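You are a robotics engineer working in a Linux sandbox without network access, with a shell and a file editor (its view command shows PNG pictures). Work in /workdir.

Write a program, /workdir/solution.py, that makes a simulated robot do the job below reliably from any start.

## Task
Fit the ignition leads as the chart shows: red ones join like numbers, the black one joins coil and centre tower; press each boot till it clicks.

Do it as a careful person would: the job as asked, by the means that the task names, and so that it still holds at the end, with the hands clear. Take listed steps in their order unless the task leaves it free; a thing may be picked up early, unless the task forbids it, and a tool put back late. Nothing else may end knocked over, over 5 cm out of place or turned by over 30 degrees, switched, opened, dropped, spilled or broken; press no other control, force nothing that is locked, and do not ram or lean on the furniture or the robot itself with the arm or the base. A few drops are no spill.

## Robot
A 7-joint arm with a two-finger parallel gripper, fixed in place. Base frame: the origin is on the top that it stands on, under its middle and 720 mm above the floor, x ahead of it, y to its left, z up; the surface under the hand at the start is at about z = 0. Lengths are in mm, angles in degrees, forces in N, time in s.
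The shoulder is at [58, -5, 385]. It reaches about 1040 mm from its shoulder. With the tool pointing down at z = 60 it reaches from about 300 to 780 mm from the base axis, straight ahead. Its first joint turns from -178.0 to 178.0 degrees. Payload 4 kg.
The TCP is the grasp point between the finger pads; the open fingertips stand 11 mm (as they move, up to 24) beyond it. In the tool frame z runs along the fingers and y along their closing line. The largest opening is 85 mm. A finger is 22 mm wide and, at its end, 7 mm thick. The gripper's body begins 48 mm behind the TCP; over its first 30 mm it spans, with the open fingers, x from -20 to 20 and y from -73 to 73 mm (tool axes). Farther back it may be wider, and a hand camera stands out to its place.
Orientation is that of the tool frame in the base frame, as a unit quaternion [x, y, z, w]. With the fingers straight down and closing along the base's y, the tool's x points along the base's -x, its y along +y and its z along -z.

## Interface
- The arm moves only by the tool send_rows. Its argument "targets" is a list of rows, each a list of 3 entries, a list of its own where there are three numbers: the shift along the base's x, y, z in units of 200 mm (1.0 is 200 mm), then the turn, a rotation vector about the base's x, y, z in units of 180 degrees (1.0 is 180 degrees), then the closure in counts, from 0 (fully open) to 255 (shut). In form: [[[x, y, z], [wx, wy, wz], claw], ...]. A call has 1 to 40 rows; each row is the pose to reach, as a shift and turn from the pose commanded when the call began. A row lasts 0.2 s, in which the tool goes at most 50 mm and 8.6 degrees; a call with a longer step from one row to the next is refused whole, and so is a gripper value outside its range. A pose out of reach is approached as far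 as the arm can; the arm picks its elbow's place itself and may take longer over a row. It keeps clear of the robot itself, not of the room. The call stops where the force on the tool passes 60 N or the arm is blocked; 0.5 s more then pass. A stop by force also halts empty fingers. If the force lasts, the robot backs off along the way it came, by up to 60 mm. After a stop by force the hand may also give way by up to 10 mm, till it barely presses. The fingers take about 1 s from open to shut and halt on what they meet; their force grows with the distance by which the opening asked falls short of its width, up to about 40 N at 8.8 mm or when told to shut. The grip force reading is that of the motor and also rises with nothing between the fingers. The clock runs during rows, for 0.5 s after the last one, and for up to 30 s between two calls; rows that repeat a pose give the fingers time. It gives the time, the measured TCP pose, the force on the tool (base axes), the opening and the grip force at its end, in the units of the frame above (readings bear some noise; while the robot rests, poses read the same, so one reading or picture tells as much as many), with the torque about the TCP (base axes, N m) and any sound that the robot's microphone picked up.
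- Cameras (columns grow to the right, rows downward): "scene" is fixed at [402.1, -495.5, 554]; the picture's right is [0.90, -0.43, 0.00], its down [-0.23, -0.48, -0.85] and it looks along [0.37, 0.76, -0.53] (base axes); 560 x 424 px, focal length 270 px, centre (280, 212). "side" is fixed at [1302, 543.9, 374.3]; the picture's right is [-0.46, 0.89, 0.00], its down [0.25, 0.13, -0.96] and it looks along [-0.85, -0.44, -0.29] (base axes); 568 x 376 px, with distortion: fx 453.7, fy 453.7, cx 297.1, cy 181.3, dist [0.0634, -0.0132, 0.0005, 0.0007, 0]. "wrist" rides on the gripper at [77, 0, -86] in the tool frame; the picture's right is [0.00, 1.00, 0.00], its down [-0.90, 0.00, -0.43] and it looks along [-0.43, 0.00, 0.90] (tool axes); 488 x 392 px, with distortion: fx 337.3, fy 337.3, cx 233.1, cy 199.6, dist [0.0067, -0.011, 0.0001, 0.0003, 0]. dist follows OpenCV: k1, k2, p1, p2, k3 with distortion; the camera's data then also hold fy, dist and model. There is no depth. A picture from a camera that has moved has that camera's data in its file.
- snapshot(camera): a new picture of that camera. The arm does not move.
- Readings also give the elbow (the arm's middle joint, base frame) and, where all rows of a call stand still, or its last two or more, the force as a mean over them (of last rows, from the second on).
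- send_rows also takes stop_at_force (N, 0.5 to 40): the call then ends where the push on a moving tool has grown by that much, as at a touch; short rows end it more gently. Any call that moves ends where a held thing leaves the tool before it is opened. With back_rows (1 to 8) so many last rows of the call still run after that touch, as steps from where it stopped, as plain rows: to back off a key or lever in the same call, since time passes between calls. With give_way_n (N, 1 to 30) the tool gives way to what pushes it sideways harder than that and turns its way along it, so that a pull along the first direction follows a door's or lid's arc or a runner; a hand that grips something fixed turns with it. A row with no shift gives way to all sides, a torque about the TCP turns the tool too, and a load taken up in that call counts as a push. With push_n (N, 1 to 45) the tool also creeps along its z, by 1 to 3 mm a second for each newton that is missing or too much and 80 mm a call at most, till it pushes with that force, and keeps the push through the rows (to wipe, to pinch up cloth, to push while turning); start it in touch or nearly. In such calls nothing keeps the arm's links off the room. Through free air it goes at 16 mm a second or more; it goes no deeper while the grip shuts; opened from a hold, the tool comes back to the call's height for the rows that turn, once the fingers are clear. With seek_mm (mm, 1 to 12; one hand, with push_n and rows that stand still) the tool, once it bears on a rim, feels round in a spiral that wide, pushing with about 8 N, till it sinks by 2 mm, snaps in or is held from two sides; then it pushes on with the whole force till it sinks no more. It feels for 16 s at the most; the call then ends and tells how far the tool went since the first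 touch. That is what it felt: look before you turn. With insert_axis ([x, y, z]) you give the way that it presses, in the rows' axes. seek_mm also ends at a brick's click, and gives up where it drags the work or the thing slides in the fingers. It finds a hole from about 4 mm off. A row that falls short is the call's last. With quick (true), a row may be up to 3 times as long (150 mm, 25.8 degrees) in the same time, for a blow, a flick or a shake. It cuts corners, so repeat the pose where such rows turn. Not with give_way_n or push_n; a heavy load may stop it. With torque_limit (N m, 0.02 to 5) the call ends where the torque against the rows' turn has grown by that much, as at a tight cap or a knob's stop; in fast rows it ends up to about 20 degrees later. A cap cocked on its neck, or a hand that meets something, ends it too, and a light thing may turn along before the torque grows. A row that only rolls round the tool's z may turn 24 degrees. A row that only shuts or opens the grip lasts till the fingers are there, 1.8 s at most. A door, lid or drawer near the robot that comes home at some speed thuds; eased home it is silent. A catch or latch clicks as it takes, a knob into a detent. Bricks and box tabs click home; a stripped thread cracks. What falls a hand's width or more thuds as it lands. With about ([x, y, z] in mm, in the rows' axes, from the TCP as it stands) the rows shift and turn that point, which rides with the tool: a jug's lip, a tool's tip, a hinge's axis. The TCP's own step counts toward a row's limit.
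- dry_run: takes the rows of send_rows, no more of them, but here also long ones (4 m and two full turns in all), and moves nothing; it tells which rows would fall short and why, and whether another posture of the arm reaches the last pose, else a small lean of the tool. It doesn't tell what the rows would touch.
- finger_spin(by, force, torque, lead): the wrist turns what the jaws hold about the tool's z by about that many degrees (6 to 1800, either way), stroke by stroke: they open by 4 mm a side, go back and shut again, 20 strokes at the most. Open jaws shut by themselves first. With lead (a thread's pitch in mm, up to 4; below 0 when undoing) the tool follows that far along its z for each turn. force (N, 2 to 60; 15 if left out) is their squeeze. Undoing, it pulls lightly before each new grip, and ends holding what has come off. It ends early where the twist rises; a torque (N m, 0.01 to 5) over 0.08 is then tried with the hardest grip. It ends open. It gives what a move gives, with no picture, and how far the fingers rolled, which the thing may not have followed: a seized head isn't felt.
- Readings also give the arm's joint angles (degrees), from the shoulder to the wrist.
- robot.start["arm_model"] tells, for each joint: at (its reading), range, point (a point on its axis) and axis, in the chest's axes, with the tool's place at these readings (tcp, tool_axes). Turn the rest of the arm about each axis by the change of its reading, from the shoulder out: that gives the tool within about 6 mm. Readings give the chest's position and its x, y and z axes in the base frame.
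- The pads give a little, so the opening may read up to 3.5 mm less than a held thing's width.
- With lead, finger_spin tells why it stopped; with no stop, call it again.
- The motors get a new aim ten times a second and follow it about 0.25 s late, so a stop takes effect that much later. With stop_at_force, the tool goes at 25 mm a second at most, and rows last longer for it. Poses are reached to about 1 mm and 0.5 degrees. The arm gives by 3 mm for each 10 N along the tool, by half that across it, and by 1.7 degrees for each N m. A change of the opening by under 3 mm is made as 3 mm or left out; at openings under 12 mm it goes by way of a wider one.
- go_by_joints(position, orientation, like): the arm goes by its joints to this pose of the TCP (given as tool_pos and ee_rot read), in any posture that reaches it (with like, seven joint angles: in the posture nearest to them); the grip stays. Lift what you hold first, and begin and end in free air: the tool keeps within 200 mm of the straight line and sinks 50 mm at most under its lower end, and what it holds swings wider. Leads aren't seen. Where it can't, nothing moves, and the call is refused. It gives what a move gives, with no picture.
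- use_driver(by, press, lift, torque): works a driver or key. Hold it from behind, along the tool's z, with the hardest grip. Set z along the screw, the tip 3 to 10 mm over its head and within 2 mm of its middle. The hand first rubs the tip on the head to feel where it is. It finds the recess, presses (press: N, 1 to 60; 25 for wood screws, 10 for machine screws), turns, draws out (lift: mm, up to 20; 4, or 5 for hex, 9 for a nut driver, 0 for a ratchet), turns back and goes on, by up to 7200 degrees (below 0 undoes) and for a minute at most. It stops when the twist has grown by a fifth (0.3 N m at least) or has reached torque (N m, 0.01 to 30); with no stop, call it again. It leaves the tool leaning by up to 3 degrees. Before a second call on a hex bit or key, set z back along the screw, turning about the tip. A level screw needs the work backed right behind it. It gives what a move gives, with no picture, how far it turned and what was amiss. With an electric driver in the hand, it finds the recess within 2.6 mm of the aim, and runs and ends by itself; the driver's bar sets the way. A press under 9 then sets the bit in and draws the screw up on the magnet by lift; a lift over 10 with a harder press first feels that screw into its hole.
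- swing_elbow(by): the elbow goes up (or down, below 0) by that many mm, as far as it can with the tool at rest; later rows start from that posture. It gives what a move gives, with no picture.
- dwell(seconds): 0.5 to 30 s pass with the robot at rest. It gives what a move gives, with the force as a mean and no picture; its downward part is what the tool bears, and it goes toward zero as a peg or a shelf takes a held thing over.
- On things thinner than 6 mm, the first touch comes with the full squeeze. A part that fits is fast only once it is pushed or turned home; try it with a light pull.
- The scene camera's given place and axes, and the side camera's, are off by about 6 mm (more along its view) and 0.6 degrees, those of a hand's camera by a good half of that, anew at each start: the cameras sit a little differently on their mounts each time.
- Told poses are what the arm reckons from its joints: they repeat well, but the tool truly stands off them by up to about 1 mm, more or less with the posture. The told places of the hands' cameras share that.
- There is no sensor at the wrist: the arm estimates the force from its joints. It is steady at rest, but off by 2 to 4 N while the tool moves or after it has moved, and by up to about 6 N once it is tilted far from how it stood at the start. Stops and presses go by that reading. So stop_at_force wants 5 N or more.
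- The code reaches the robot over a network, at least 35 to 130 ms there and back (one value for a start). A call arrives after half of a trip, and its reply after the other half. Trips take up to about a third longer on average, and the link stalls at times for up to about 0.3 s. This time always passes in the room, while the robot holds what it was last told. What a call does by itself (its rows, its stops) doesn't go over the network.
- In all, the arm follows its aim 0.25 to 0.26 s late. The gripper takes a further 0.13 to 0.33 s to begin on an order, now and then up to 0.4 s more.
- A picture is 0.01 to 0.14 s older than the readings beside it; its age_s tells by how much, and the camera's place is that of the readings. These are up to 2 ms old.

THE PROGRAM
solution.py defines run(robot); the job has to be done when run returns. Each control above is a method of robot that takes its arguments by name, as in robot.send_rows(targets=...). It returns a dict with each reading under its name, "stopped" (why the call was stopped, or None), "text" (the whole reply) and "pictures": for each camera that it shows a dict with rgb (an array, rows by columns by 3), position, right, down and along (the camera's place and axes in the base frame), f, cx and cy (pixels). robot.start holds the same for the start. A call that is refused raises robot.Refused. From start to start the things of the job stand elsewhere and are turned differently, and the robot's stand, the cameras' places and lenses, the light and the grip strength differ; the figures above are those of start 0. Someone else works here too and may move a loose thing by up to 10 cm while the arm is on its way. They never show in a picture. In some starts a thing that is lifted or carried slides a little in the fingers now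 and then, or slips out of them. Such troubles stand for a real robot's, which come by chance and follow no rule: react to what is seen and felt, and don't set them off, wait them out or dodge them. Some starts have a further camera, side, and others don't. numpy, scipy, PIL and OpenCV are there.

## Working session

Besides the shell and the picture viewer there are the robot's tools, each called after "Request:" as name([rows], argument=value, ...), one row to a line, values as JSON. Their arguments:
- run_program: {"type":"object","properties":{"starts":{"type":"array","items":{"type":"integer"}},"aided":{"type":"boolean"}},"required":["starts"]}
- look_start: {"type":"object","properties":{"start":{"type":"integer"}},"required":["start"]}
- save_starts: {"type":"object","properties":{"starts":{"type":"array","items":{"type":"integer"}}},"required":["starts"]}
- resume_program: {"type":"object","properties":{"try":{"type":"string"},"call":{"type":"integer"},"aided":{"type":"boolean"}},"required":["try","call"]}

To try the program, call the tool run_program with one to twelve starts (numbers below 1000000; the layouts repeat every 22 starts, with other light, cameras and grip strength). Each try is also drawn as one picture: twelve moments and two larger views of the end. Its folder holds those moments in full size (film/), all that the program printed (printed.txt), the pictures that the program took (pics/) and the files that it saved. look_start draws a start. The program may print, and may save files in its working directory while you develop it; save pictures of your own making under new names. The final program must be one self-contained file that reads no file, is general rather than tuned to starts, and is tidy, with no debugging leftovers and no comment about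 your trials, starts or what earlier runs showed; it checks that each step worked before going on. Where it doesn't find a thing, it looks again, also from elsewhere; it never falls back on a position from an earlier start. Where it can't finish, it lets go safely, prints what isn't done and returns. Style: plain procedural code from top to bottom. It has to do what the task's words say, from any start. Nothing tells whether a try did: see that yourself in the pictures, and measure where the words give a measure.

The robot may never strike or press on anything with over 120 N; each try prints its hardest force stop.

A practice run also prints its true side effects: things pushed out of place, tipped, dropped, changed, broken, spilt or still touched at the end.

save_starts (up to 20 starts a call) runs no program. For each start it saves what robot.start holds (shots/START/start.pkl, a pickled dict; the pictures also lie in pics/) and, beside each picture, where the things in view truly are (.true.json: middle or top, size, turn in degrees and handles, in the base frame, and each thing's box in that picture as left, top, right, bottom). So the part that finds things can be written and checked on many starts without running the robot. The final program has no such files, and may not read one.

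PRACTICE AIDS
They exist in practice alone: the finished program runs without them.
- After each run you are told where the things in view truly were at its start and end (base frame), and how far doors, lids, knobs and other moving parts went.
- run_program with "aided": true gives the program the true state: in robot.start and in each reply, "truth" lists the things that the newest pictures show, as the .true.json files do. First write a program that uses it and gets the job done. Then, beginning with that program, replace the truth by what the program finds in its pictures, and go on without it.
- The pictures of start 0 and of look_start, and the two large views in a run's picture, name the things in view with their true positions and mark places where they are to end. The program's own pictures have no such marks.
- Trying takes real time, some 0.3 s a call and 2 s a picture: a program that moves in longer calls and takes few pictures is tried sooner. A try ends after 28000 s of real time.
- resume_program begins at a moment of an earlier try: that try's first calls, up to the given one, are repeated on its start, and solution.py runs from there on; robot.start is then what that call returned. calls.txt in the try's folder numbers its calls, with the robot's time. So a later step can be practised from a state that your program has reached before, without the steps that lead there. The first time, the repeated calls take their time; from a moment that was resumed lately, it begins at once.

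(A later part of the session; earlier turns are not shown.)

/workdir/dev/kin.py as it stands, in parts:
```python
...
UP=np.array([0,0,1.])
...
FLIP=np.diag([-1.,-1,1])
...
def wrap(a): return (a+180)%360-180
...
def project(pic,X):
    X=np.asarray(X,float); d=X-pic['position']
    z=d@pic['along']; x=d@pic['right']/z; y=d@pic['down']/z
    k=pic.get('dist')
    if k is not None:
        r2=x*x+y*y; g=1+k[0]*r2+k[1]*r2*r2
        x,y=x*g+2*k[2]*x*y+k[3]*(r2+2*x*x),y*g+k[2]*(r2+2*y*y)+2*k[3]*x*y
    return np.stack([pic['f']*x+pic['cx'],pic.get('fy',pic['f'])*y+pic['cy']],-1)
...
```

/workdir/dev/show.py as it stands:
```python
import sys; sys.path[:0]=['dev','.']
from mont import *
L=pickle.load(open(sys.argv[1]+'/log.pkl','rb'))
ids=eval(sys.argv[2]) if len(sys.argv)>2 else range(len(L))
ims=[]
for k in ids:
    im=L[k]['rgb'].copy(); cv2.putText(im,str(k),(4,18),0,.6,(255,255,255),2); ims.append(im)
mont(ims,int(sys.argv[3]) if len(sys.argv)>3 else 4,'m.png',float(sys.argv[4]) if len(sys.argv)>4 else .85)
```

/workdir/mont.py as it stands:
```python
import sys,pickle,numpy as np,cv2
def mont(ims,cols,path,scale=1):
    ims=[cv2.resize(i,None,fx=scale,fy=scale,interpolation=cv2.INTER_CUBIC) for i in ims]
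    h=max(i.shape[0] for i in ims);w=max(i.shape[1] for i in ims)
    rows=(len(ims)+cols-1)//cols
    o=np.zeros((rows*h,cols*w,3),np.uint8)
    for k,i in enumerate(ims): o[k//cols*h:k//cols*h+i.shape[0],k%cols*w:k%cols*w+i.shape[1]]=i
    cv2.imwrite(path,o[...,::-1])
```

Request:
run_program(starts=[0], aided=true)

```text
start 0: the program ran to its end; ended at 112 s after 84 calls; force stops 1, the hardest at 60 N; side effects: none; picture: runs/006_start0/film.png
truly, at the start (base frame, mm): red ignition lead middle [631.0, 135.0, 4.0]; red lead boot middle [459.0, -50.0, 8.0], turned 137.0 degrees; red lead boot middle [802.0, 319.0, 8.0], turned 137.0 degrees; red ignition lead middle [544.0, 94.0, 4.0]; red lead boot middle [370.0, -88.0, 8.0], turned 136.0 degrees; red lead boot middle [719.0, 276.0, 8.0], turned 136.0 degrees; red ignition lead middle [596.0, 233.0, 4.0]; red lead boot middle [427.0, 45.0, 8.0], turned 138.0 degrees; red lead boot middle [765.0, 420.0, 8.0], turned 138.0 degrees; red ignition lead middle [438.0, 142.0, 4.0]; red lead boot middle [245.0, -20.0, 8.0], turned 130.0 degrees; red lead boot middle [630.0, 305.0, 8.0], turned 130.0 degrees; black ignition lead middle [559.0, 271.0, 5.0]; black lead boot middle [439.0, 169.0, 8.0], turned 130.0 degrees; black lead boot middle [678.0, 372.0, 8.0], turned 130.0 degrees
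truly, at the end (base frame, mm): red ignition lead middle [417.0, 145.0, 35.0]; red lead boot middle [446.0, -94.0, 8.0], turned 22.0 degrees; red lead boot middle [480.0, 363.0, 113.0], turned 155.0 degrees; red ignition lead middle [428.0, 160.0, 146.0]; red lead boot middle [457.0, -51.0, 28.0], turned -147.0 degrees; red lead boot middle [436.0, 336.0, 121.0], turned -21.0 degrees; red ignition lead middle [519.0, 162.0, 9.0]; red lead boot middle [460.0, -48.0, 8.0], turned -61.0 degrees; red lead boot middle [561.0, 387.0, 17.0], turned 138.0 degrees; red ignition lead middle [438.0, 142.0, 4.0]; red lead boot middle [245.0, -20.0, 8.0], turned 130.0 degrees; red lead boot middle [630.0, 305.0, 8.0], turned 130.0 degrees; black ignition lead middle [560.0, 268.0, 6.0]; black lead boot middle [443.0, 163.0, 9.0], turned 132.0 degrees; black lead boot middle [683.0, 366.0, 8.0], turned -51.0 degrees; lead chart middle [254.0, 439.0, 133.0], turned 42.0 degrees
 [-1.5, -0.1, 0.2] M [0.22, -0.14, 0.06] w 16.4 40.2 q [-12.4, 68.5, -60.3, 124.0, -33.7, -43.1, 81.4] None []
P2 [518.89951214 320.85695226 141.38549994]
move 98.6 [518.7, 320.8, 133.2] F [-2.4, -0.3, 1.3] M [-0.05, -0.31, -0.1] w 16.4 39.7 q [-12.0, 70.5, -59.4, 123.8, -31.5, -44.2, 80.8] None []
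move 106.1 [533.3, 315.0, 81.8] F [-0.3, -1.2, -0.1] M [0.16, -0.15, -0.03] w 16.4 39.8 q [-16.8, 80.5, -56.7, 119.6, -19.7, -39.2, 78.5] stopped in row 4: the force on the tool passed its limit at 60 N (the readings are from after the stop); the commanded pose is now the measured one ['mean force: [0.82, -2.09, 7.45]', 'the tool went since the first touch: [11.4, -4.1, -26.1]', 'stops so far: 1, the hardest at 60 N', 'stopped in row 4: the force on the tool passed its limit at 60 N (the readings are from after the stop); the commanded pose is now the measured one']
time_s: 106.1
tool_pos: [533.3, 315.0, 81.8]
ee_rot: [0.845, 0.353, 0.345, -0.206]
contact_force: [-0.3, -1.2, -0.1]
mean force: [0.82, -2.09, 7.45]
moment: [0.16, -0.15, -0.03]
width: 16.4
grasp_force: 39.8
joint angles: [-16.8, 80.5, -56.7, 119.6, -19.7, -39.2, 78.5]
elbow: [454.0, -128.0, 459.0]
joints allow a turn about the tool's z of: [310.0, -290.0]
the tool went since the first touch: [11.4, -4.1, -26.1]
chest position: [0.0, -0.0, 384.8]
chest axes: [[1.0, 0.0, 0.0], [0.0, 1.0, 0.0], [0.0, 0.0, 1.0]]
stops so far: 1, the hardest at 60 N
stopped in row 4: the force on the tool passed its limit at 60 N (the readings are from after the stop); the commanded pose is now the measured one
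move 108.0 [536.6, 312.2, 82.0] F [1.3, -3.4, -0.5] M [0.17, -0.25, 0.07] w 26.5 0.0 q [-17.2, 80.6, -56.7, 119.5, -19.3, -39.3, 78.5] None ['mean force: [0.85, -2.95, -0.57]', 'stops so far: 1, the hardest at 60 N']
move 109.5 [502.9, 273.6, 128.9] F [-0.2, -1.4, 0.4] M [0.28, 0.05, 0.1] w 26.8 0.0 q [-23.3, 73.9, -59.4, 129.2, -21.5, -39.9, 77.6] None ['stops so far: 1, the hardest at 60 N']
move 111.4 [574.2, 203.2, 230.3] F [-1.2, -0.6, -1.4] M [0.34, -0.22, -0.14] w 26.8 0.1 q [-33.6, 52.2, -56.3, 118.2, -29.7, -6.6, 78.7] None ['stops so far: 1, the hardest at 60 N']
[([446.0, -94.0, 8.0], 22.0, 90), ([480.0, 363.0, 113.0], 155.0, 104), ([457.0, -51.0, 28.0], -147.0, 61), ([436.0, 336.0, 121.0], -21.0, 3), ([460.0, -48.0, 8.0], -61.0, 90), ([561.0, 387.0, 17.0], 138.0, 91), ([245.0, -20.0, 8.0], 130.0, 90), ([630.0, 305.0, 8.0], 130.0, 90), ([443.0, 163.0, 9.0], 132.0, 92), ([683.0, 366.0, 8.0], -51.0, 90)]
```

```bash
cd /workdir; d=$(ls -d runs/* | tail -1); grep -v like $d/printed.txt | sed 's/q \[[^]]*\]//' | cut -c1-330; python3 dev/show.py $d "range(len(L))" 5 .7
```

```text
move 2.0 [526.1, 76.9, 375.6] F [0.0, 0.0, 0.0] M [0.0, 0.0, 0.0] w 30.4 0.0  None ['mean force: [0.01, 0.0, -0.01]']
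jump 7.6 [798.5, 315.8, 146.0] F [-2.5, 0.0, 1.2] M [0.07, -0.31, -0.12] w 30.4 0.0  None []
move 9.2 [799.1, 315.6, 35.4] F [-1.3, 0.6, -0.2] M [0.09, -0.18, -0.08] w 30.4 0.0  None []
move 10.4 [798.8, 315.9, 25.2] F [-1.8, -0.1, 0.4] M [0.04, -0.17, 0.01] w 30.4 0.1  None []
move 12.5 [798.9, 316.0, 25.5] F [-1.8, -0.3, 0.3] M [0.08, -0.16, 0.01] w 16.4 40.2  None ['mean force: [-1.71, -0.22, 0.33]']
mouth in tool [ 8.56157674  0.22806869 32.88605001]
move 14.6 [799.2, 315.6, 195.9] F [-1.5, 0.0, -0.3] M [0.01, -0.19, 0.09] w 16.4 39.6  None []
refused it found no way there; nothing moved
move 18.3 [480.2, 358.5, 191.4] F [-0.6, -0.8, -1.2] M [0.28, -0.17, 0.13] w 16.4 40.2  None []
move 19.5 [480.7, 358.7, 146.3] F [-0.4, -0.7, 0.2] M [0.07, -0.11, 0.01] w 16.4 40.3  None []
P2 [480.84021357 358.45695207 141.30789794]
move 20.8 [480.5, 358.8, 137.5] F [-0.5, -0.7, 0.4] M [0.21, -0.04, 0.2] w 16.4 39.8  None []
move 21.8 [480.5, 359.2, 133.7] F [-0.4, 0.1, 1.3] M [0.23, 0.12, 0.13] w 16.4 39.7  None []
move 22.8 [480.5, 359.3, 132.0] F [-0.8, 1.1, 4.5] M [0.06, 0.02, 0.17] w 16.4 39.7  None []
move 23.8 [481.5, 359.4, 130.4] F [-0.5, 0.7, 9.0] M [0.25, 0.04, 0.1] w 16.4 39.4  None []
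move 24.8 [483.9, 359.1, 125.8] F [0.8, 2.0, 9.3] M [0.03, 0.0, -0.04] w 16.4 39.6  None []
move 25.8 [484.2, 359.3, 125.0] F [0.9, 0.2, 14.5] M [0.03, 0.1, 0.01] w 16.4 40.1  None []
move 26.8 [485.0, 360.0, 123.6] F [1.5, 0.8, 19.0] M [0.23, 0.14, -0.21] w 16.4 39.5  None []
move 27.8 [485.8, 360.8, 122.3] F [2.5, 0.9, 21.5] M [0.45, 0.04, -0.01] w 16.4 39.5  None []
move 28.8 [486.5, 361.5, 121.3] F [3.7, 2.0, 25.9] M [0.52, 0.14, 0.03] w 16.4 39.4  None []
move 29.8 [487.0, 362.0, 120.7] F [3.3, 2.1, 31.6] M [0.47, 0.22, 0.02] w 16.4 39.9  None []
move 32.6 [489.7, 358.1, 121.9] F [2.9, -4.3, -0.3] M [0.04, -0.18, -0.12] w 26.5 0.0  None ['mean force: [1.92, -3.52, 0.09]']
move 34.0 [447.3, 322.2, 150.4] F [-1.3, -0.2, -1.0] M [0.03, -0.32, -0.09] w 26.8 0.0  None []
move 36.0 [518.7, 251.7, 251.5] F [0.2, -1.1, -0.2] M [0.22, -0.07, 0.05] w 26.8 0.0  None []
[([467.0, -82.0, 10.0], 173.0, 84), ([486.0, 367.0, 110.0], 172.0, 103), ([370.0, -88.0, 8.0], 136.0, 90), ([719.0, 276.0, 8.0], 136.0, 90), ([428.0, 46.0, 8.0], 139.0, 90), ([765.0, 420.0, 8.0], 138.0, 90), ([245.0, -20.0, 8.0], 130.0, 90), ([630.0, 305.0, 8.0], 130.0, 90), ([439.0, 169.0, 8.0], 130.0, 90), ([678.0, 372.0, 8.0]
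move 37.5 [518.4, 252.0, 251.1] F [0.2, -1.1, -0.3] M [0.24, -0.09, 0.04] w 29.6 0.1  None ['mean force: [0.17, -1.15, -0.26]']
jump 41.1 [715.9, 272.3, 145.2] F [-1.3, -1.0, -0.1] M [0.18, -0.12, 0.15] w 29.6 0.1  None []
move 42.7 [715.9, 273.0, 35.8] F [-0.2, -0.4, -0.1] M [0.17, -0.18, 0.13] w 29.6 0.0  None []
move 43.9 [716.1, 272.7, 26.1] F [-0.6, 0.0, 0.9] M [0.02, -0.18, 0.1] w 29.6 0.0  None []
move 46.0 [716.1, 272.8, 26.0] F [-0.5, 0.0, 1.1] M [0.07, -0.2, 0.12] w 16.9 39.6  None ['mean force: [-0.56, -0.03, 0.97]']
mouth in tool [ 8.21435976 -0.12136146 33.24593981]
move 48.2 [715.6, 272.8, 195.9] F [-0.6, -0.8, -1.0] M [0.07, -0.08, 0.17] w 16.9 39.7  None []
jump 58.2 [517.6, 256.6, 201.4] F [1.6, 1.3, -2.5] M [-0.04, 0.22, 0.19] w 16.4 39.9  None []
move 59.9 [446.3, 326.9, 191.8] F [-0.4, 0.2, -1.0] M [0.1, -0.17, 0.05] w 16.4 39.9  None []
move 61.1 [446.2, 326.6, 146.0] F [0.5, 0.0, -1.5] M [0.06, -0.05, 0.04] w 16.4 39.5  None []
P2 [446.14979691 326.72252309 141.31685897]
move 62.3 [447.3, 326.3, 137.8] F [2.4, -1.0, 0.1] M [0.09, -0.14, 0.01] w 16.4 40.0  None []
move 63.3 [448.4, 325.8, 134.7] F [3.2, -0.9, 1.0] M [0.07, 0.04, 0.09] w 16.4 39.6  None []
move 64.3 [448.4, 325.7, 130.7] F [3.2, -0.9, 1.5] M [0.04, 0.02, 0.13] w 16.4 40.0  None []
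move 65.4 [448.6, 325.8, 129.4] F [2.3, -2.1, 6.5] M [-0.06, -0.08, 0.04] w 16.4 39.8  None []
move 66.4 [448.3, 325.6, 128.1] F [2.6, -4.2, 12.0] M [0.01, 0.08, 0.02] w 16.4 39.9  None []
move 67.4 [448.3, 325.6, 127.7] F [1.4, -5.6, 17.2] M [0.06, 0.11, 0.06] w 16.4 39.8  None []
move 68.4 [448.2, 325.5, 127.1] F [-1.0, -8.1, 25.1] M [0.21, -0.29, 0.13] w 16.4 40.1  None []
move 69.4 [448.2, 325.5, 126.9] F [-3.8, -9.5, 31.7] M [0.24, -0.39, 0.18] w 16.4 39.7  None []
move 70.6 [448.1, 325.5, 126.6] F [-6.2, -11.8, 39.6] M [0.27, -0.52, 0.23] w 16.4 39.9  None []
move 73.3 [446.6, 325.5, 126.9] F [-2.0, 0.2, 0.4] M [0.22, 0.05, 0.0] w 26.5 0.0  None ['mean force: [-0.9, -0.07, 0.02]']
move 74.7 [481.3, 291.7, 154.0] F [0.3, -0.5, -3.3] M [0.24, 0.07, -0.26] w 26.8 0.0  None []
move 76.6 [552.7, 221.4, 255.1] F [-0.8, 1.1, -0.6] M [-0.08, -0.09, -0.07] w 26.8 0.0  None []
[([452.0, -91.0, 9.0], 38.0, 86), ([484.0, 368.0, 113.0], 153.0, 103), ([428.0, 1.0, 21.0], -151.0, 58), ([436.0, 336.0, 121.0], -21.0, 2), ([428.0, 45.0, 8.0], 139.0, 90), ([765.0, 420.0, 8.0], 138.0, 90), ([245.0, -20.0, 8.0], 130.0, 90), ([630.0, 305.0, 8.0], 130.0, 90), ([439.0, 169.0, 8.0], 130.0, 90), ([678.0, 372.0, 8.0],
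move 78.2 [552.6, 221.7, 254.8] F [-0.9, 1.0, -0.7] M [-0.08, -0.08, -0.08] w 29.6 0.1  None ['mean force: [-0.86, 1.04, -0.7]']
jump 85.7 [761.7, 416.8, 145.3] F [-1.7, 0.3, 1.1] M [-0.09, -0.08, 0.0] w 29.6 0.1  None []
move 87.3 [761.9, 416.3, 36.1] F [-0.5, -0.7, 0.1] M [0.02, -0.14, 0.05] w 29.6 0.0  None []
move 88.5 [762.2, 416.6, 26.2] F [-0.9, -0.8, 0.7] M [0.16, -0.04, 0.15] w 29.6 0.1  None []
move 90.6 [762.0, 416.8, 26.4] F [-1.4, -0.3, 1.1] M [0.13, -0.11, 0.1] w 16.4 39.7  None ['mean force: [-1.27, -0.51, 0.91]']
mouth in tool [ 7.98005353  0.08596689 33.57731901]
move 92.7 [762.4, 416.6, 196.0] F [-1.1, -0.8, -1.5] M [0.23, -0.37, 0.11] w 16.4 40.2  None []
refused it found no way there; nothing moved
move 95.9 [518.5, 320.8, 191.5] F [-2.4, -0.1, -0.2] M [0.08, -0.31, -0.04] w 16.4 39.6  None []
move 97.1 [518.7, 320.6, 146.3] F [-1.5, -0.1, 0.2] M [0.22, -0.14, 0.06] w 16.4 40.2  None []
P2 [518.89951214 320.85695226 141.38549994]
move 98.6 [518.7, 320.8, 133.2] F [-2.4, -0.3, 1.3] M [-0.05, -0.31, -0.1] w 16.4 39.7  None []
move 106.1 [533.3, 315.0, 81.8] F [-0.3, -1.2, -0.1] M [0.16, -0.15, -0.03] w 16.4 39.8  stopped in row 4: the force on the tool passed its limit at 60 N (the readings are from after the stop); the commanded pose is now the measured one ['mean force: [0.82, -2.09, 7.45]', 'the tool went since the first touch: [11.4, -4.1, -26.1]
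time_s: 106.1
tool_pos: [533.3, 315.0, 81.8]
ee_rot: [0.845, 0.353, 0.345, -0.206]
contact_force: [-0.3, -1.2, -0.1]
mean force: [0.82, -2.09, 7.45]
moment: [0.16, -0.15, -0.03]
width: 16.4
grasp_force: 39.8
joint angles: [-16.8, 80.5, -56.7, 119.6, -19.7, -39.2, 78.5]
elbow: [454.0, -128.0, 459.0]
joints allow a turn about the tool's z of: [310.0, -290.0]
the tool went since the first touch: [11.4, -4.1, -26.1]
chest position: [0.0, -0.0, 384.8]
chest axes: [[1.0, 0.0, 0.0], [0.0, 1.0, 0.0], [0.0, 0.0, 1.0]]
stops so far: 1, the hardest at 60 N
stopped in row 4: the force on the tool passed its limit at 60 N (the readings are from after the stop); the commanded pose is now the measured one
move 108.0 [536.6, 312.2, 82.0] F [1.3, -3.4, -0.5] M [0.17, -0.25, 0.07] w 26.5 0.0  None ['mean force: [0.85, -2.95, -0.57]', 'stops so far: 1, the hardest at 60 N']
move 109.5 [502.9, 273.6, 128.9] F [-0.2, -1.4, 0.4] M [0.28, 0.05, 0.1] w 26.8 0.0  None ['stops so far: 1, the hardest at 60 N']
move 111.4 [574.2, 203.2, 230.3] F [-1.2, -0.6, -1.4] M [0.34, -0.22, -0.14] w 26.8 0.1  None ['stops so far: 1, the hardest at 60 N']
[([446.0, -94.0, 8.0], 22.0, 90), ([480.0, 363.0, 113.0], 155.0, 104), ([457.0, -51.0, 28.0], -147.0, 61), ([436.0, 336.0, 121.0], -21.0, 3), ([460.0, -48.0, 8.0], -61.0, 90), ([561.0, 387.0, 17.0], 138.0, 91), ([245.0, -20.0, 8.0], 130.0, 90), ([630.0, 305.0, 8.0], 130.0, 90), ([443.0, 163.0, 9.0], 132.0, 92), ([683.0, 366.0, 8
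```

View /workdir/m.png

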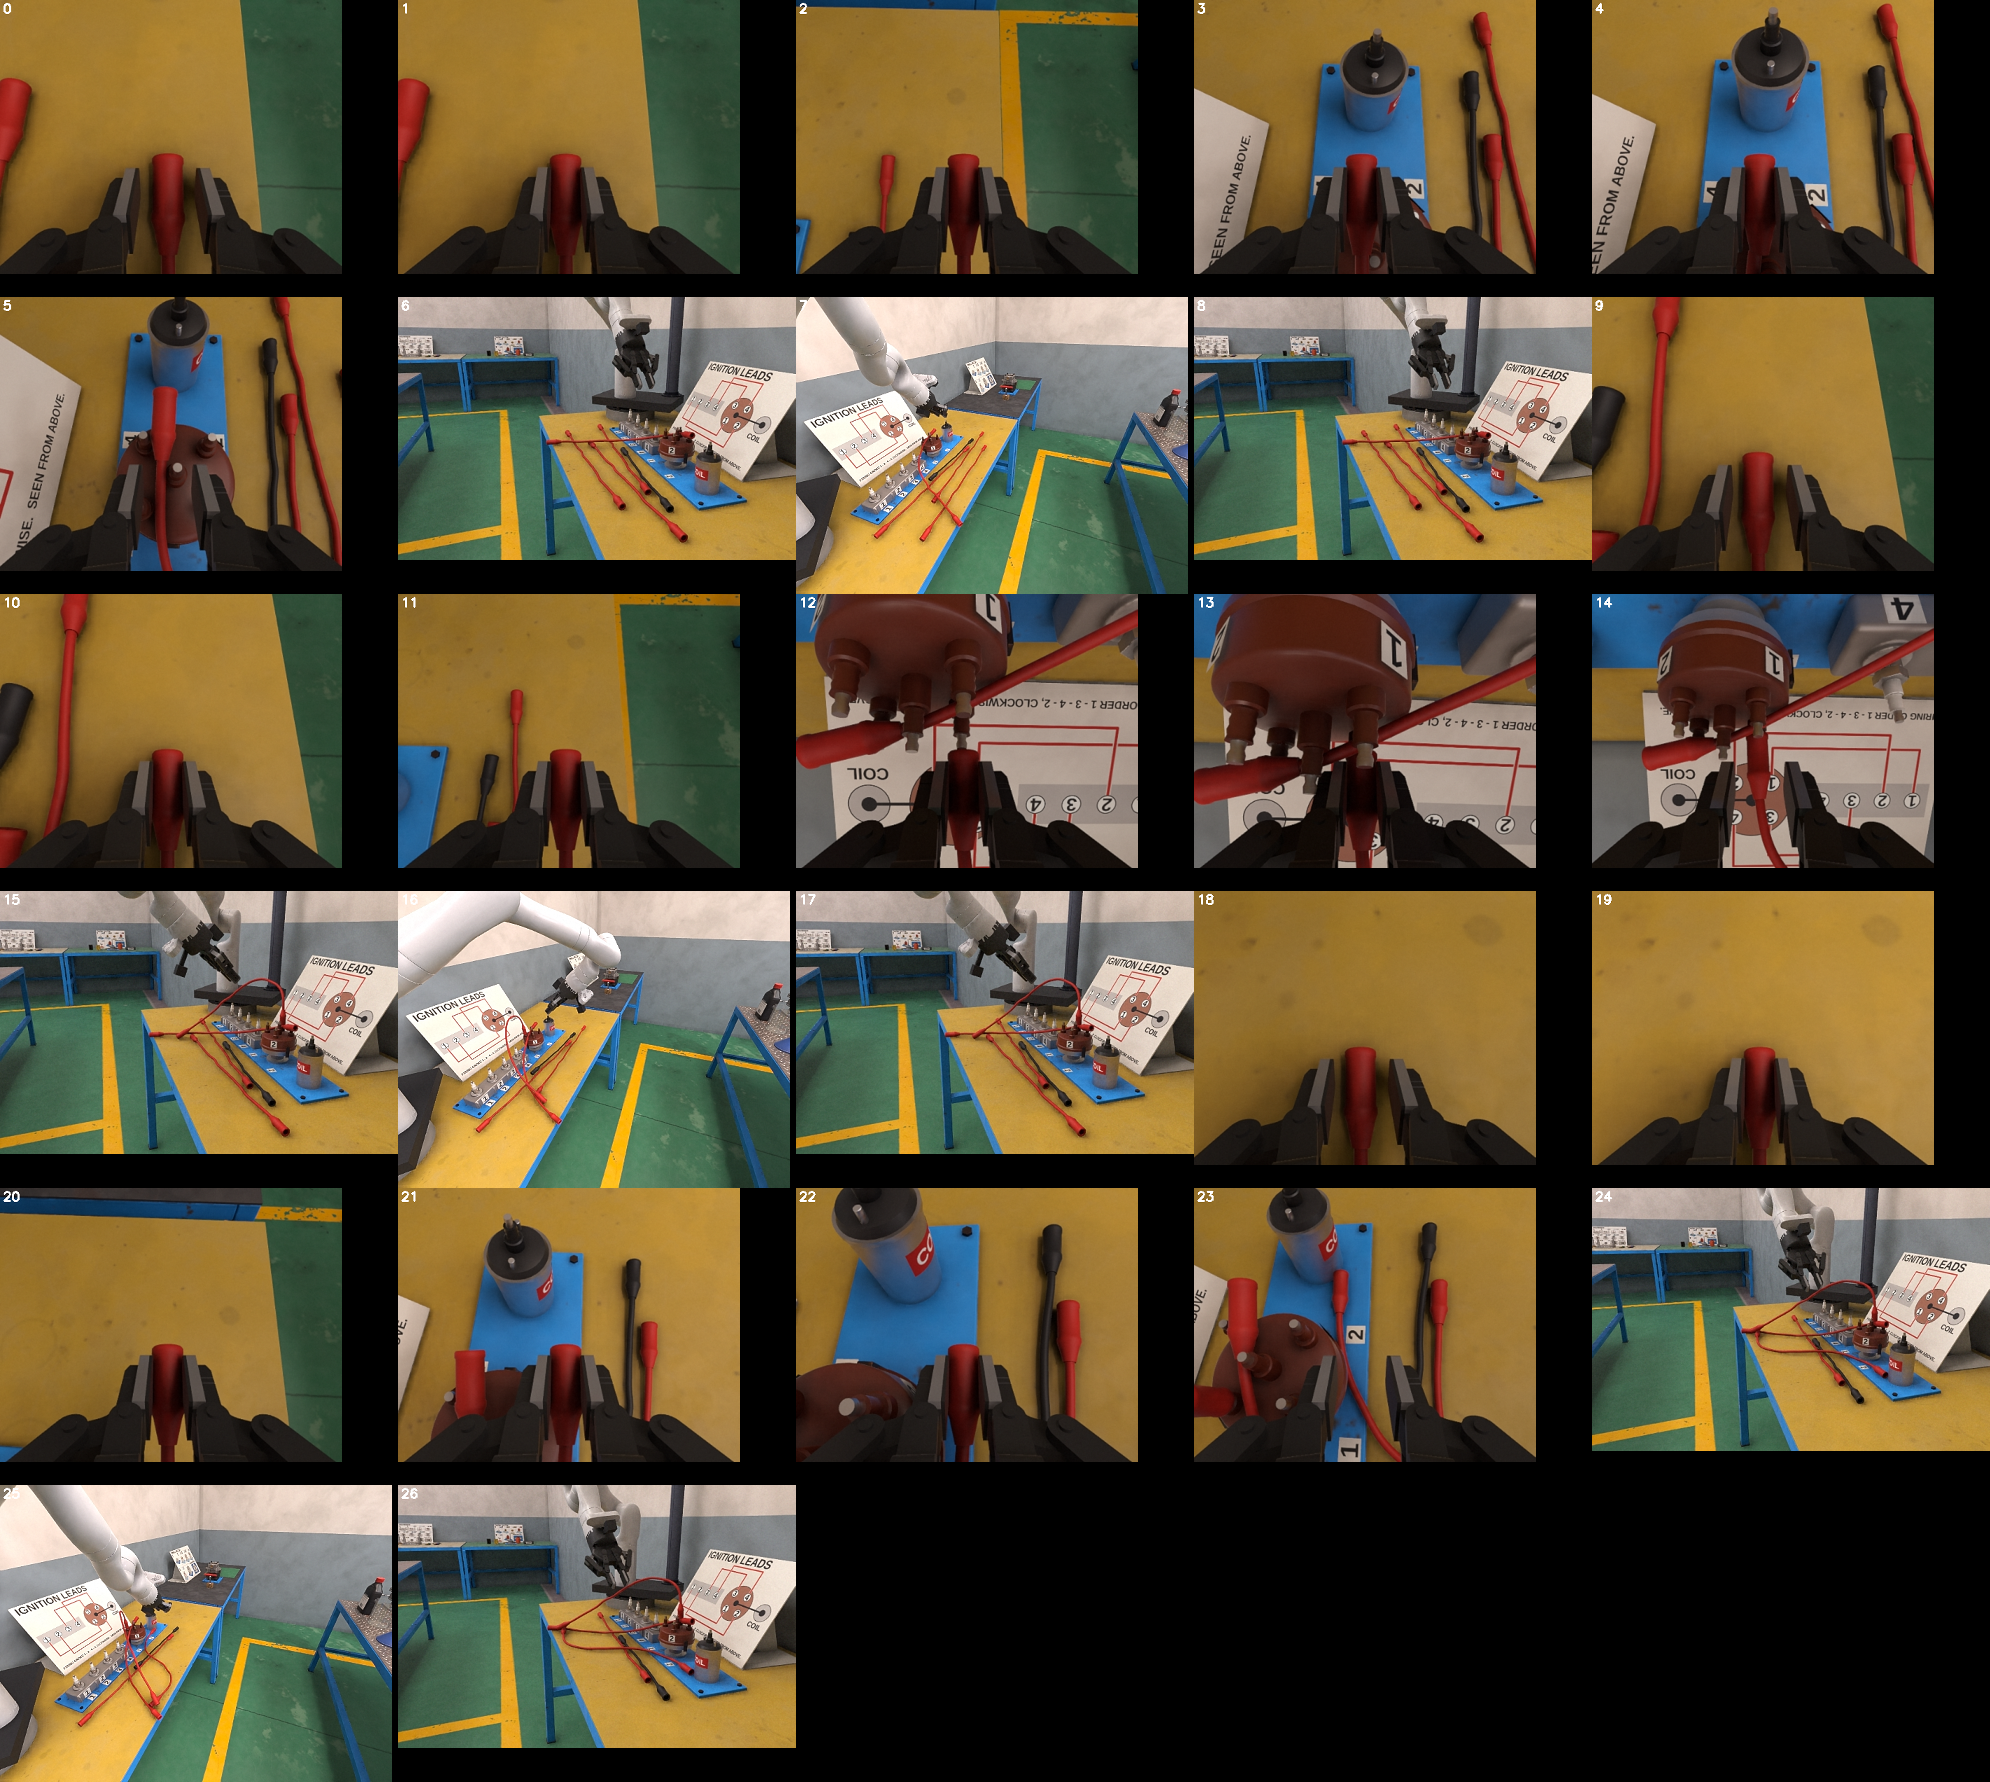

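```bash
cd /workdir; cat >> dev/kin.py <<'E'
JP=np.array([[60,0,256.5],[60,-5.4,384.8],[60,-11.8,595.2],[60,-5.4,805.6],[60,1,1014],[60,1.2,1120],[60,1.4,1287.4]])
JA=np.array([[0,0,1.],[0,1,0],[0,0,-1],[0,1,0],[0,0,-1],[0,1,0],[0,0,-1]]); TCP0=np.array([60,1.4,1429.5])
def fk(q):
    R=np.eye(3);t=np.zeros(3);P=[];A=[]
    for j in range(7):
        P.append(R@JP[j]+t);A.append(R@JA[j])
        Rj=Rot.from_rotvec(JA[j]*np.radians(q[j])).as_matrix()
        t=R@(JP[j]-Rj@JP[j])+t;R=R@Rj
    return R@TCP0+t,R@FLIP,np.array(P),np.array(A)
E
cat > dev/t3.py <<'E'
import sys,re; sys.path[:0]=['dev','.']
from kin import *
def follow(q,p1,R1,n=20):
    q=np.array(q,float); p0,R0,_,_=fk(q); rv=Rot.from_matrix(R1@R0.T).as_rotvec()
    for k in range(1,n+1):
        pt=p0+(p1-p0)*k/n; Rt=Rot.from_rotvec(rv*k/n).as_matrix()@R0
        for it in range(3):
            p,R,P,A=fk(q); J=np.r_[np.cross(A,p-P).T/1000,A.T]
            e=np.r_[(pt-p)/1000,Rot.from_matrix(Rt@R.T).as_rotvec()]
            q+=np.degrees(J.T@np.linalg.solve(J@J.T+1e-5*np.eye(6),e))
    return q
Q=[];K=[]
for l in open('runs/006_start0/printed.txt'):
    m=re.match(r'(move|jump).* q (\[[^]]*\])',l)
    if m: Q.append(np.array(eval(m[2])));K.append(m[1])
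Q3=[np.array(eval(l.split(':')[1])) for l in open('runs/003_start0/printed.txt') if l.startswith('joint angles')]
pairs=[(Q[i-1],Q[i]) for i in range(1,len(Q)) if K[i]=='move' and np.abs(Q[i]-Q[i-1]).max()>10]+list(zip(Q3[:-1],Q3[1:]))
for a,b in pairs:
    p,R,_,_=fk(b); print(b,(b-a).round(0),(follow(a,p,R)-b).round(1))
E
python3 dev/t3.py
```

```text
[  8.6  76.1 -13.1  64.2 -75.9  14.6 110.2] [ -5.  13. -11.  -4.  -8.  -8.  18.] [-0.4  0.1 -0.8 -0.   1.1 -0.5 -0.5]
[ 15.8  58.6   2.4  68.5 -64.6  26.9  84.8] [  8. -19.  17.   5.  12.  13. -27.] [ 0.1 -0.   0.2  0.  -0.2  0.1  0.1]
[ -6.2  63.6 -66.8 126.4 -44.1 -50.   80. ] [-22.   5. -69.  58.  20. -77.  -5.] [  52.1  -25.1   80.3    1.8 -109.7   84.1   80.2]
[-27.3  48.6 -65.9 127.  -49.2 -24.9  89.4] [-20. -22.  -3.  -8. -17.  34.  16.] [ 0.1 -0.3  0.3  0.   0.4  0.3 -0.6]
[  14.9   68.     3.6   88.2 -122.4   30.1  148.1] [  3.  13.   5.  -4. -16.   7.  15.] [-0.1 -0.  -0.2 -0.  -0.  -0.1  0.1]
[ 11.1  49.5  -2.6  91.6 -91.   21.5 117.4] [ -4. -20.  -7.   4.  32.  -9. -31.] [ 0.4 -0.   0.7  0.  -0.3  0.4 -0. ]
[ 16.1  54.8  -2.8  79.2 -38.3  74.5 -42.4] [  7.  -5.  -2.  14.  -4. -12.  -0.] [ 0.1 -0.   0.1  0.  -0.1  0.   0.1]
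[  5.8  59.7  -0.2  53.5 -33.2  97.8 -45.7] [ -7.  -1.   2. -20.   3.  21.  -6.] [ 0.1 -0.   0.2  0.  -0.2  0.1  0.1]
[ 15.8  77.  -19.2  64.  -79.8   5.1 112.3] [ -8.  14. -18.  -5.  -8. -11.  24.] [-0.2  0.1 -0.5 -0.   1.  -0.3 -0.6]
[ 27.6  58.6   6.6  68.4 -67.   22.7  78.4] [ 13. -20.  28.   5.  13.  19. -36.] [-0.1 -0.  -0.1 -0.   0.1 -0.1 -0.1]
[-13.2  60.4 -62.2 123.9 -41.1 -38.   82.6] [-41.   2. -69.  56.  26. -61.   4.] [  48.6  -21.4   74.     1.7 -100.6   72.6   74.6]
[-16.8  80.5 -56.7 119.6 -19.7 -39.2  78.5] [-5. 10.  3. -4. 12.  5. -2.] [-0.7  1.2 -1.5 -0.  -1.6 -0.7  2.8]
[-33.6  52.2 -56.3 118.2 -29.7  -6.6  78.7] [-10. -22.   3. -11.  -8.  33.   1.] [-0.2  0.2 -0.4 -0.  -2.5 -0.2  2.6]
[-28.7  52.  -72.1  99.7  36.3  78.5 100.2] [-24.  -4.  22.  30. -28. -39. -75.] [-1.6  6.6 -8.8 -0.1  6.4  5.5 -7.1]
[-12.   60.4 -65.6  78.1  38.5  84.4 101.7] [ 17.   8.   6. -22.   2.   6.   2.] [-0.1  0.3 -0.6 -0.   0.5  0.3 -0.4]
[ -3.6  64.8 -63.5  70.3  44.6  77.2  99.8] [ 8.  4.  2. -8.  6. -7. -2.] [ 0.1 -0.2  0.4  0.  -0.4 -0.2  0.2]
[ -21.9  105.2 -120.2   90.    87.8  101.7  175.4] [-18.  40. -57.  20.  43.  24.  76.] [ -6.5 -24.3  35.   -0.2 -27.1 -32.2  10.3]
[ -17.2  110.  -129.8   89.    94.5  109.9  175.6] [  5.   5. -10.  -1.   7.   8.   0.] [-4.  -5.   9.7 -0.2 -6.4 -8.4  0.2]
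[ -56.2  102.9 -110.   120.    69.4  101.3  172.3] [-39.  -7.  20.  31. -25.  -9.  -3.] [ 11.3  15.7 -22.4   0.4   3.3  23.5 -10.2]
[ -48.3  116.5 -120.8  104.5   70.   117.3  175.5] [  8.  14. -11. -16.   1.  16.   3.] [ -4.9  -9.   13.2  -0.2  -4.8 -12.2   6.1]
[ -36.2  108.8 -111.7   87.9   71.3   95.6  171.6] [ 12.  -8.   9. -17.   1. -22.  -4.] [  3.4   5.6 -10.1   0.1   6.3   8.2  -2.7]
```

Request:
save_starts(starts=[100,101,102,103,104,105,106,107,108,109,110,111,112,113,114,115,116,117,118,119])

```text
shots/100: start.pkl, pics/000_scene.true.json, pics/000_wrist.true.json, pics/000_side.true.json
shots/101: start.pkl, pics/000_scene.true.json, pics/000_wrist.true.json, pics/000_side.true.json
shots/102: start.pkl, pics/000_scene.true.json, pics/000_wrist.true.json, pics/000_side.true.json
shots/103: start.pkl, pics/000_scene.true.json, pics/000_wrist.true.json, pics/000_side.true.json
shots/104: start.pkl, pics/000_scene.true.json, pics/000_wrist.true.json, pics/000_side.true.json
shots/105: start.pkl, pics/000_scene.true.json, pics/000_wrist.true.json, pics/000_side.true.json
shots/106: start.pkl, pics/000_scene.true.json, pics/000_wrist.true.json, pics/000_side.true.json
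shots/107: start.pkl, pics/000_scene.true.json, pics/000_wrist.true.json, pics/000_side.true.json
shots/108: start.pkl, pics/000_scene.true.json, pics/000_wrist.true.json, pics/000_side.true.json
shots/109: start.pkl, pics/000_scene.true.json, pics/000_wrist.true.json, pics/000_side.true.json
shots/110: start.pkl, pics/000_scene.true.json, pics/000_wrist.true.json, pics/000_side.true.json
shots/111: start.pkl, pics/000_scene.true.json, pics/000_wrist.true.json, pics/000_side.true.json
shots/112: start.pkl, pics/000_scene.true.json, pics/000_wrist.true.json, pics/000_side.true.json
shots/113: start.pkl, pics/000_scene.true.json, pics/000_wrist.true.json, pics/000_side.true.json
shots/114: start.pkl, pics/000_scene.true.json, pics/000_wrist.true.json, pics/000_side.true.json
shots/115: start.pkl, pics/000_scene.true.json, pics/000_wrist.true.json, pics/000_side.true.json
shots/116: start.pkl, pics/000_scene.true.json, pics/000_wrist.true.json, pics/000_side.true.json
shots/117: start.pkl, pics/000_scene.true.json, pics/000_wrist.true.json, pics/000_side.true.json
shots/118: start.pkl, pics/000_scene.true.json, pics/000_wrist.true.json, pics/000_side.true.json
shots/119: start.pkl, pics/000_scene.true.json, pics/000_wrist.true.json, pics/000_side.true.json
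```

Request:
save_starts(starts=[120,121,122,123,124,125,126,127,128,129,130,131,132,133,134,135,136,137,138,139])

```text
shots/120: start.pkl, pics/000_scene.true.json, pics/000_wrist.true.json, pics/000_side.true.json
shots/121: start.pkl, pics/000_scene.true.json, pics/000_wrist.true.json, pics/000_side.true.json
shots/122: start.pkl, pics/000_scene.true.json, pics/000_wrist.true.json, pics/000_side.true.json
shots/123: start.pkl, pics/000_scene.true.json, pics/000_wrist.true.json, pics/000_side.true.json
shots/124: start.pkl, pics/000_scene.true.json, pics/000_wrist.true.json, pics/000_side.true.json
shots/125: start.pkl, pics/000_scene.true.json, pics/000_wrist.true.json, pics/000_side.true.json
shots/126: start.pkl, pics/000_scene.true.json, pics/000_wrist.true.json, pics/000_side.true.json
shots/127: start.pkl, pics/000_scene.true.json, pics/000_wrist.true.json, pics/000_side.true.json
shots/128: start.pkl, pics/000_scene.true.json, pics/000_wrist.true.json, pics/000_side.true.json
shots/129: start.pkl, pics/000_scene.true.json, pics/000_wrist.true.json, pics/000_side.true.json
shots/130: start.pkl, pics/000_scene.true.json, pics/000_wrist.true.json, pics/000_side.true.json
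shots/131: start.pkl, pics/000_scene.true.json, pics/000_wrist.true.json, pics/000_side.true.json
shots/132: start.pkl, pics/000_scene.true.json, pics/000_wrist.true.json, pics/000_side.true.json
shots/133: start.pkl, pics/000_scene.true.json, pics/000_wrist.true.json, pics/000_side.true.json
shots/134: start.pkl, pics/000_scene.true.json, pics/000_wrist.true.json, pics/000_side.true.json
shots/135: start.pkl, pics/000_scene.true.json, pics/000_wrist.true.json, pics/000_side.true.json
shots/136: start.pkl, pics/000_scene.true.json, pics/000_wrist.true.json, pics/000_side.true.json
shots/137: start.pkl, pics/000_scene.true.json, pics/000_wrist.true.json, pics/000_side.true.json
shots/138: start.pkl, pics/000_scene.true.json, pics/000_wrist.true.json, pics/000_side.true.json
shots/139: start.pkl, pics/000_scene.true.json, pics/000_wrist.true.json, pics/000_side.true.json
```

```bash
cd /workdir; cat > dev/t4.py <<'E'
import sys,glob,json; sys.path[:0]=['dev','.']
from kin import *; from mont import mont
def classes(rgb):
    f=cv2.GaussianBlur(rgb.astype(np.float32),(0,0),.6)+4; r,g,b=f[...,0],f[...,1],f[...,2]
    blue=np.clip((b/r-1.35)/.4,0,1)*np.clip((b/g-1.05)/.15,0,1)
    yellow=np.clip((g/b-1.25)/.25,0,1)*np.clip((r/g-.95)/.1,0,1)*np.clip((1.9-r/g)/.2,0,1)
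    red=np.clip((r/g-1.55)/.3,0,1)*np.clip((1.9-g/b)/.3,0,1)
    return blue,yellow,red
def sample(img,pic,X,fill=0):
    uv=project(pic,X); uv[(X-pic['position'])@pic['along']<20]=-99
    sh=uv.shape[:-1]; uv=uv.reshape(-1,sh[-1],2).astype(np.float32)
    return cv2.remap(img,uv[...,0],uv[...,1],cv2.INTER_LINEAR,borderValue=fill).reshape(sh+img.shape[2:])
def coarse(pics):
    c=8; gx,gy=np.meshgrid(np.arange(-300,1100,c),np.arange(-1000,1000,c))
    blue=0;yel=0;cap=0
    for pic in pics:
        b,y,r=classes(pic['rgb']); G=np.stack([gx,gy,gx*0+6.],-1)
        blue=blue+sample(b,pic,G); yel=yel+sample(y,pic,G); cap=cap+sample(r,pic,G+66*UP)
    a,b=np.meshgrid(*[np.arange(-56,57)*c]*2); best=(-1,)
    disc=(np.hypot(a,b)<40).astype(np.float32); cap=cv2.filter2D(cap,-1,disc/disc.sum())
    for yaw in np.radians(np.arange(0,360,4)):
        u=a*np.cos(yaw)+b*np.sin(yaw); v=-a*np.sin(yaw)+b*np.cos(yaw)
        out=np.maximum(np.abs(u+97)-308,np.abs(v)-62)
        plate=((out<0)&~((u<-85)&(np.abs(v)<30))&(np.hypot(u,v)>45)).astype(np.float32); rim=((out>4)&(out<36)).astype(np.float32)
        k=plate/plate.sum()-rim/rim.sum()
        s=cv2.filter2D(blue,-1,k)-.5*cv2.filter2D(yel,-1,k)+.6*cap
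        i=s.argmax()
        if s.flat[i]>best[0]: best=(s.flat[i],gx.flat[i],gy.flat[i],np.degrees(yaw))
    return best
if __name__=='__main__':
  ims=[];res={}
  for i in sorted(int(p.split('/')[1]) for p in glob.glob('shots/*')):
    s=pickle.load(open(f'shots/{i}/start.pkl','rb')); t=time.time()
    sc,x,y,yaw=coarse([s['pictures'][k] for k in ('scene','wrist')]); t=time.time()-t
    b2=coarse(list(s['pictures'].values()))
    yaw=np.radians(b2[3]); u=np.array([np.cos(yaw),np.sin(yaw),0]); v=np.cross(UP,u); o=np.array([b2[1],b2[2],0])
    seen={}
    for f in glob.glob(f'shots/{i}/pics/*.true.json'):
        for th in json.load(open(f))['things']: seen[(th['name'],tuple(th['centre']))]=th
    B=np.c_[u,v,UP]
    ch=[((np.array(k[1])-o)@B).round()[:2].tolist()+[round(wrap(th['yaw']-b2[3]))] for k,th in seen.items() if 'chart' in k[0]]
    print(i,i%22,list(s['pictures'])[2:],'%.2f'%sc,x,y,'|','%.2f'%b2[0],b2[1],b2[2],round(wrap(b2[3])),'r',round(np.hypot(*o[:2])),'robot',(-o@B).round()[:2],'coil r',round(np.linalg.norm(o+145*u)),'p1 r',round(np.linalg.norm(o-341*u)),ch)
    res[i]=(o,yaw)
  print(t); pickle.dump(res,open('dev/coarse.pkl','wb'))
E
python3 dev/t4.py
```

```text
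0 0 ['side'] 2.09 476 344 | 3.31 476 336 44 r 583 robot [-576.   89.] coil r 726 p1 r 251 []
1 1 ['side'] 2.22 324 -264 | 3.47 332 -272 136 r 429 robot [428.  35.] coil r 285 p1 r 770 [[-123.0, 229.0, 0]]
2 2 ['side'] 2.70 324 -272 | 3.72 332 -272 136 r 429 robot [428.  35.] coil r 285 p1 r 770 [[-83.0, 209.0, 0]]
3 3 ['side'] 1.42 476 344 | 2.68 468 336 44 r 576 robot [-570.   83.] coil r 720 p1 r 244 []
4 4 ['side'] 1.98 372 -256 | 3.14 372 -248 136 r 447 robot [440.  80.] coil r 306 p1 r 785 [[-105.0, 213.0, -7]]
5 5 ['side'] 2.68 476 336 | 4.03 476 328 44 r 578 robot [-570.   95.] coil r 721 p1 r 248 [[18.0, 240.0, 0]]
6 6 ['side'] 2.51 476 336 | 3.73 476 336 44 r 583 robot [-576.   89.] coil r 726 p1 r 251 [[18.0, 223.0, 7]]
7 7 ['side'] 1.44 324 -272 | 2.72 332 -272 136 r 429 robot [428.  35.] coil r 285 p1 r 770 []
8 8 ['side'] 1.42 300 -320 | 2.33 300 -304 136 r 427 robot [427. -10.] coil r 282 p1 r 768 []
9 9 ['side'] 1.73 228 368 | 2.98 236 376 -136 r 444 robot [431. 107.] coil r 305 p1 r 779 [[-116.0, 201.0, 7]]
10 10 ['side'] 2.21 476 344 | 3.40 468 336 44 r 576 robot [-570.   83.] coil r 720 p1 r 244 [[-48.0, 213.0, 6]]
11 11 ['side'] 2.33 476 344 | 3.51 476 344 44 r 587 robot [-581.   83.] coil r 731 p1 r 254 [[-77.0, 175.0, 2]]
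12 12 ['side'] 1.61 428 -96 | 2.71 436 -96 -180 r 446 robot [436. -96.] coil r 306 p1 r 783 []
13 13 ['side'] 1.89 428 0 | 3.15 436 0 -180 r 436 robot [436.   0.] coil r 291 p1 r 777 [[-61.0, 204.0, -3]]
14 14 ['side'] 2.26 476 336 | 3.63 476 336 44 r 583 robot [-576.   89.] coil r 726 p1 r 251 [[20.0, 221.0, -6]]
15 15 ['side'] 2.46 468 344 | 3.59 468 336 44 r 576 robot [-570.   83.] coil r 720 p1 r 244 [[-74.0, 191.0, 5]]
16 16 ['side'] 2.47 476 344 | 3.52 476 336 44 r 583 robot [-576.   89.] coil r 726 p1 r 251 [[8.0, 191.0, 1]]
17 17 ['side'] 1.43 372 -240 | 2.73 372 -240 136 r 443 robot [434.  86.] coil r 302 p1 r 780 []
18 18 ['side'] 2.40 380 -240 | 3.68 380 -240 136 r 449 robot [440.  91.] coil r 309 p1 r 786 [[-125.0, 193.0, -2]]
19 19 ['side'] 2.49 292 -312 | 3.73 292 -304 136 r 422 robot [421. -16.] coil r 277 p1 r 762 [[-98.0, 222.0, -3]]
20 20 ['side'] 1.30 412 -208 | 2.43 404 -200 136 r 451 robot [430. 137.] coil r 316 p1 r 783 []
21 21 ['side'] 2.37 412 416 | 3.74 404 408 44 r 574 robot [-574.  -13.] coil r 719 p1 r 233 []
22 0 ['side'] 1.41 468 336 | 2.72 476 336 44 r 583 robot [-576.   89.] coil r 726 p1 r 251 []
23 1 ['side'] 1.51 340 -264 | 2.75 340 -272 136 r 435 robot [434.  41.] coil r 291 p1 r 776 []
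44 0 ['side'] 2.48 476 336 | 3.59 476 328 44 r 578 robot [-570.   95.] coil r 721 p1 r 248 [[-83.0, 234.0, -2]]
45 1 ['side'] 1.34 340 -264 | 2.70 340 -264 136 r 430 robot [428.  46.] coil r 287 p1 r 770 []
100 12 ['side'] 2.01 420 -104 | 3.24 420 -104 -180 r 433 robot [ 420. -104.] coil r 294 p1 r 768 [[-76.0, 203.0, -7]]
101 13 ['side'] 1.87 428 8 | 3.19 428 0 -180 r 428 robot [428.   0.] coil r 283 p1 r 769 []
102 14 ['side'] 2.37 476 352 | 3.63 476 352 44 r 592 robot [-587.   77.] coil r 736 p1 r 258 [[9.0, 209.0, -6]]
103 15 ['side'] 1.59 460 336 | 2.82 468 336 44 r 576 robot [-570.   83.] coil r 720 p1 r 244 []
104 16 ['side'] 2.16 476 336 | 3.36 476 336 44 r 583 robot [-576.   89.] coil r 726 p1 r 251 [[8.0, 191.0, 1]]
105 17 ['side'] 1.41 372 -232 | 2.65 364 -232 136 r 432 robot [423.  86.] coil r 291 p1 r 769 []
106 18 ['side'] 2.15 364 -232 | 3.46 364 -232 136 r 432 robot [423.  86.] coil r 291 p1 r 769 [[-142.0, 188.0, -2]]
107 19 ['side'] 1.35 300 -304 | 2.68 308 -312 136 r 438 robot [438. -10.] coil r 293 p1 r 779 []
108 20 ['side'] 2.10 412 -208 | 3.26 404 -208 136 r 454 robot [435. 131.] coil r 318 p1 r 787 [[-170.0, 175.0, -2]]
109 21 ['side'] 2.19 404 416 | 3.26 404 408 44 r 574 robot [-574.  -13.] coil r 719 p1 r 233 []
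110 0 ['side'] 2.29 468 344 | 3.42 468 344 44 r 581 robot [-576.   78.] coil r 725 p1 r 247 [[-88.0, 217.0, -2]]
111 1 ['side'] 1.64 332 -288 | 2.72 340 -280 136 r 440 robot [439.  35.] coil r 296 p1 r 781 [[-111.0, 229.0, 0]]
112 2 ['side'] 1.46 332 -280 | 2.74 332 -280 136 r 434 robot [433.  29.] coil r 290 p1 r 775 []
113 3 ['side'] 2.06 468 328 | 3.30 468 336 44 r 576 robot [-570.   83.] coil r 720 p1 r 244 []
114 4 ['side'] 1.71 388 -240 | 2.95 372 -240 136 r 443 robot [434.  86.] coil r 302 p1 r 780 [[-111.0, 218.0, -7]]
115 5 ['side'] 1.30 476 344 | 2.64 476 336 44 r 583 robot [-576.   89.] coil r 726 p1 r 251 []
116 6 ['side'] 1.29 468 328 | 2.69 468 336 44 r 576 robot [-570.   83.] coil r 720 p1 r 244 []
117 7 ['side'] 2.45 340 -280 | 3.82 332 -272 136 r 429 robot [428.  35.] coil r 285 p1 r 770 [[-42.0, 218.0, 2]]
118 8 ['side'] 2.20 300 -312 | 3.53 300 -312 136 r 433 robot [433. -16.] coil r 288 p1 r 774 [[-76.0, 235.0, 1]]
119 9 ['side'] 2.27 244 368 | 3.20 236 368 -136 r 437 robot [425. 101.] coil r 298 p1 r 773 [[-122.0, 195.0, 7]]
120 10 ['side'] 2.29 460 336 | 3.36 468 336 44 r 576 robot [-570.   83.] coil r 720 p1 r 244 []
121 11 ['side'] 2.34 468 336 | 3.55 476 336 44 r 583 robot [-576.   89.] coil r 726 p1 r 251 [[-71.0, 181.0, 2]]
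122 12 ['side'] 1.57 436 -112 | 2.55 436 -96 -180 r 446 robot [436. -96.] coil r 306 p1 r 783 []
123 13 ['side'] 1.83 428 8 | 3.13 428 0 -180 r 428 robot [428.   0.] coil r 283 p1 r 769 []
124 14 ['side'] 2.14 468 328 | 3.35 476 336 44 r 583 robot [-576.   89.] coil r 726 p1 r 251 [[20.0, 221.0, -6]]
125 15 ['side'] 1.33 476 344 | 2.39 460 328 44 r 565 robot [-559.   84.] coil r 709 p1 r 233 []
126 16 ['side'] 1.18 460 336 | 2.43 460 336 44 r 570 robot [-564.   78.] coil r 714 p1 r 236 []
127 17 ['side'] 1.94 372 -240 | 3.24 372 -232 136 r 438 robot [429.  92.] coil r 298 p1 r 775 []
128 18 ['side'] 1.99 372 -248 | 3.26 372 -248 136 r 447 robot [440.  80.] coil r 306 p1 r 785 [[-126.0, 182.0, -2]]
129 19 ['side'] 2.52 284 -312 | 3.62 284 -304 136 r 416 robot [415. -21.] coil r 271 p1 r 757 [[-104.0, 217.0, -3]]
130 20 ['side'] 1.99 412 -208 | 3.28 404 -200 136 r 451 robot [430. 137.] coil r 316 p1 r 783 [[-176.0, 181.0, -2]]
131 21 ['side'] 2.23 396 408 | 3.58 396 408 44 r 569 robot [-568.  -18.] coil r 714 p1 r 228 [[-141.0, 211.0, -4]]
132 0 ['side'] 1.40 460 336 | 2.41 468 336 44 r 576 robot [-570.   83.] coil r 720 p1 r 244 []
133 1 ['side'] 2.36 332 -264 | 3.50 332 -272 136 r 429 robot [428.  35.] coil r 285 p1 r 770 [[-123.0, 229.0, 0]]
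134 2 ['side'] 1.87 340 -264 | 2.92 332 -272 136 r 429 robot [428.  35.] coil r 285 p1 r 770 [[-83.0, 209.0, 0]]
135 3 ['side'] 2.54 476 336 | 3.81 476 336 44 r 583 robot [-576.   89.] coil r 726 p1 r 251 [[30.0, 247.0, 2]]
136 4 ['side'] 1.42 380 -224 | 2.47 372 -224 132 r 434 robot [415. 127.] coil r 299 p1 r 767 []
137 5 ['side'] 1.23 452 344 | 2.51 460 336 44 r 570 robot [-564.   78.] coil r 714 p1 r 236 []
138 6 ['side'] 2.40 484 352 | 3.62 476 344 44 r 587 robot [-581.   83.] coil r 731 p1 r 254 [[12.0, 217.0, 7]]
139 7 ['side'] 2.27 340 -280 | 3.45 332 -272 136 r 429 robot [428.  35.] coil r 285 p1 r 770 [[-42.0, 218.0, 2]]
0.4150207042694092
```

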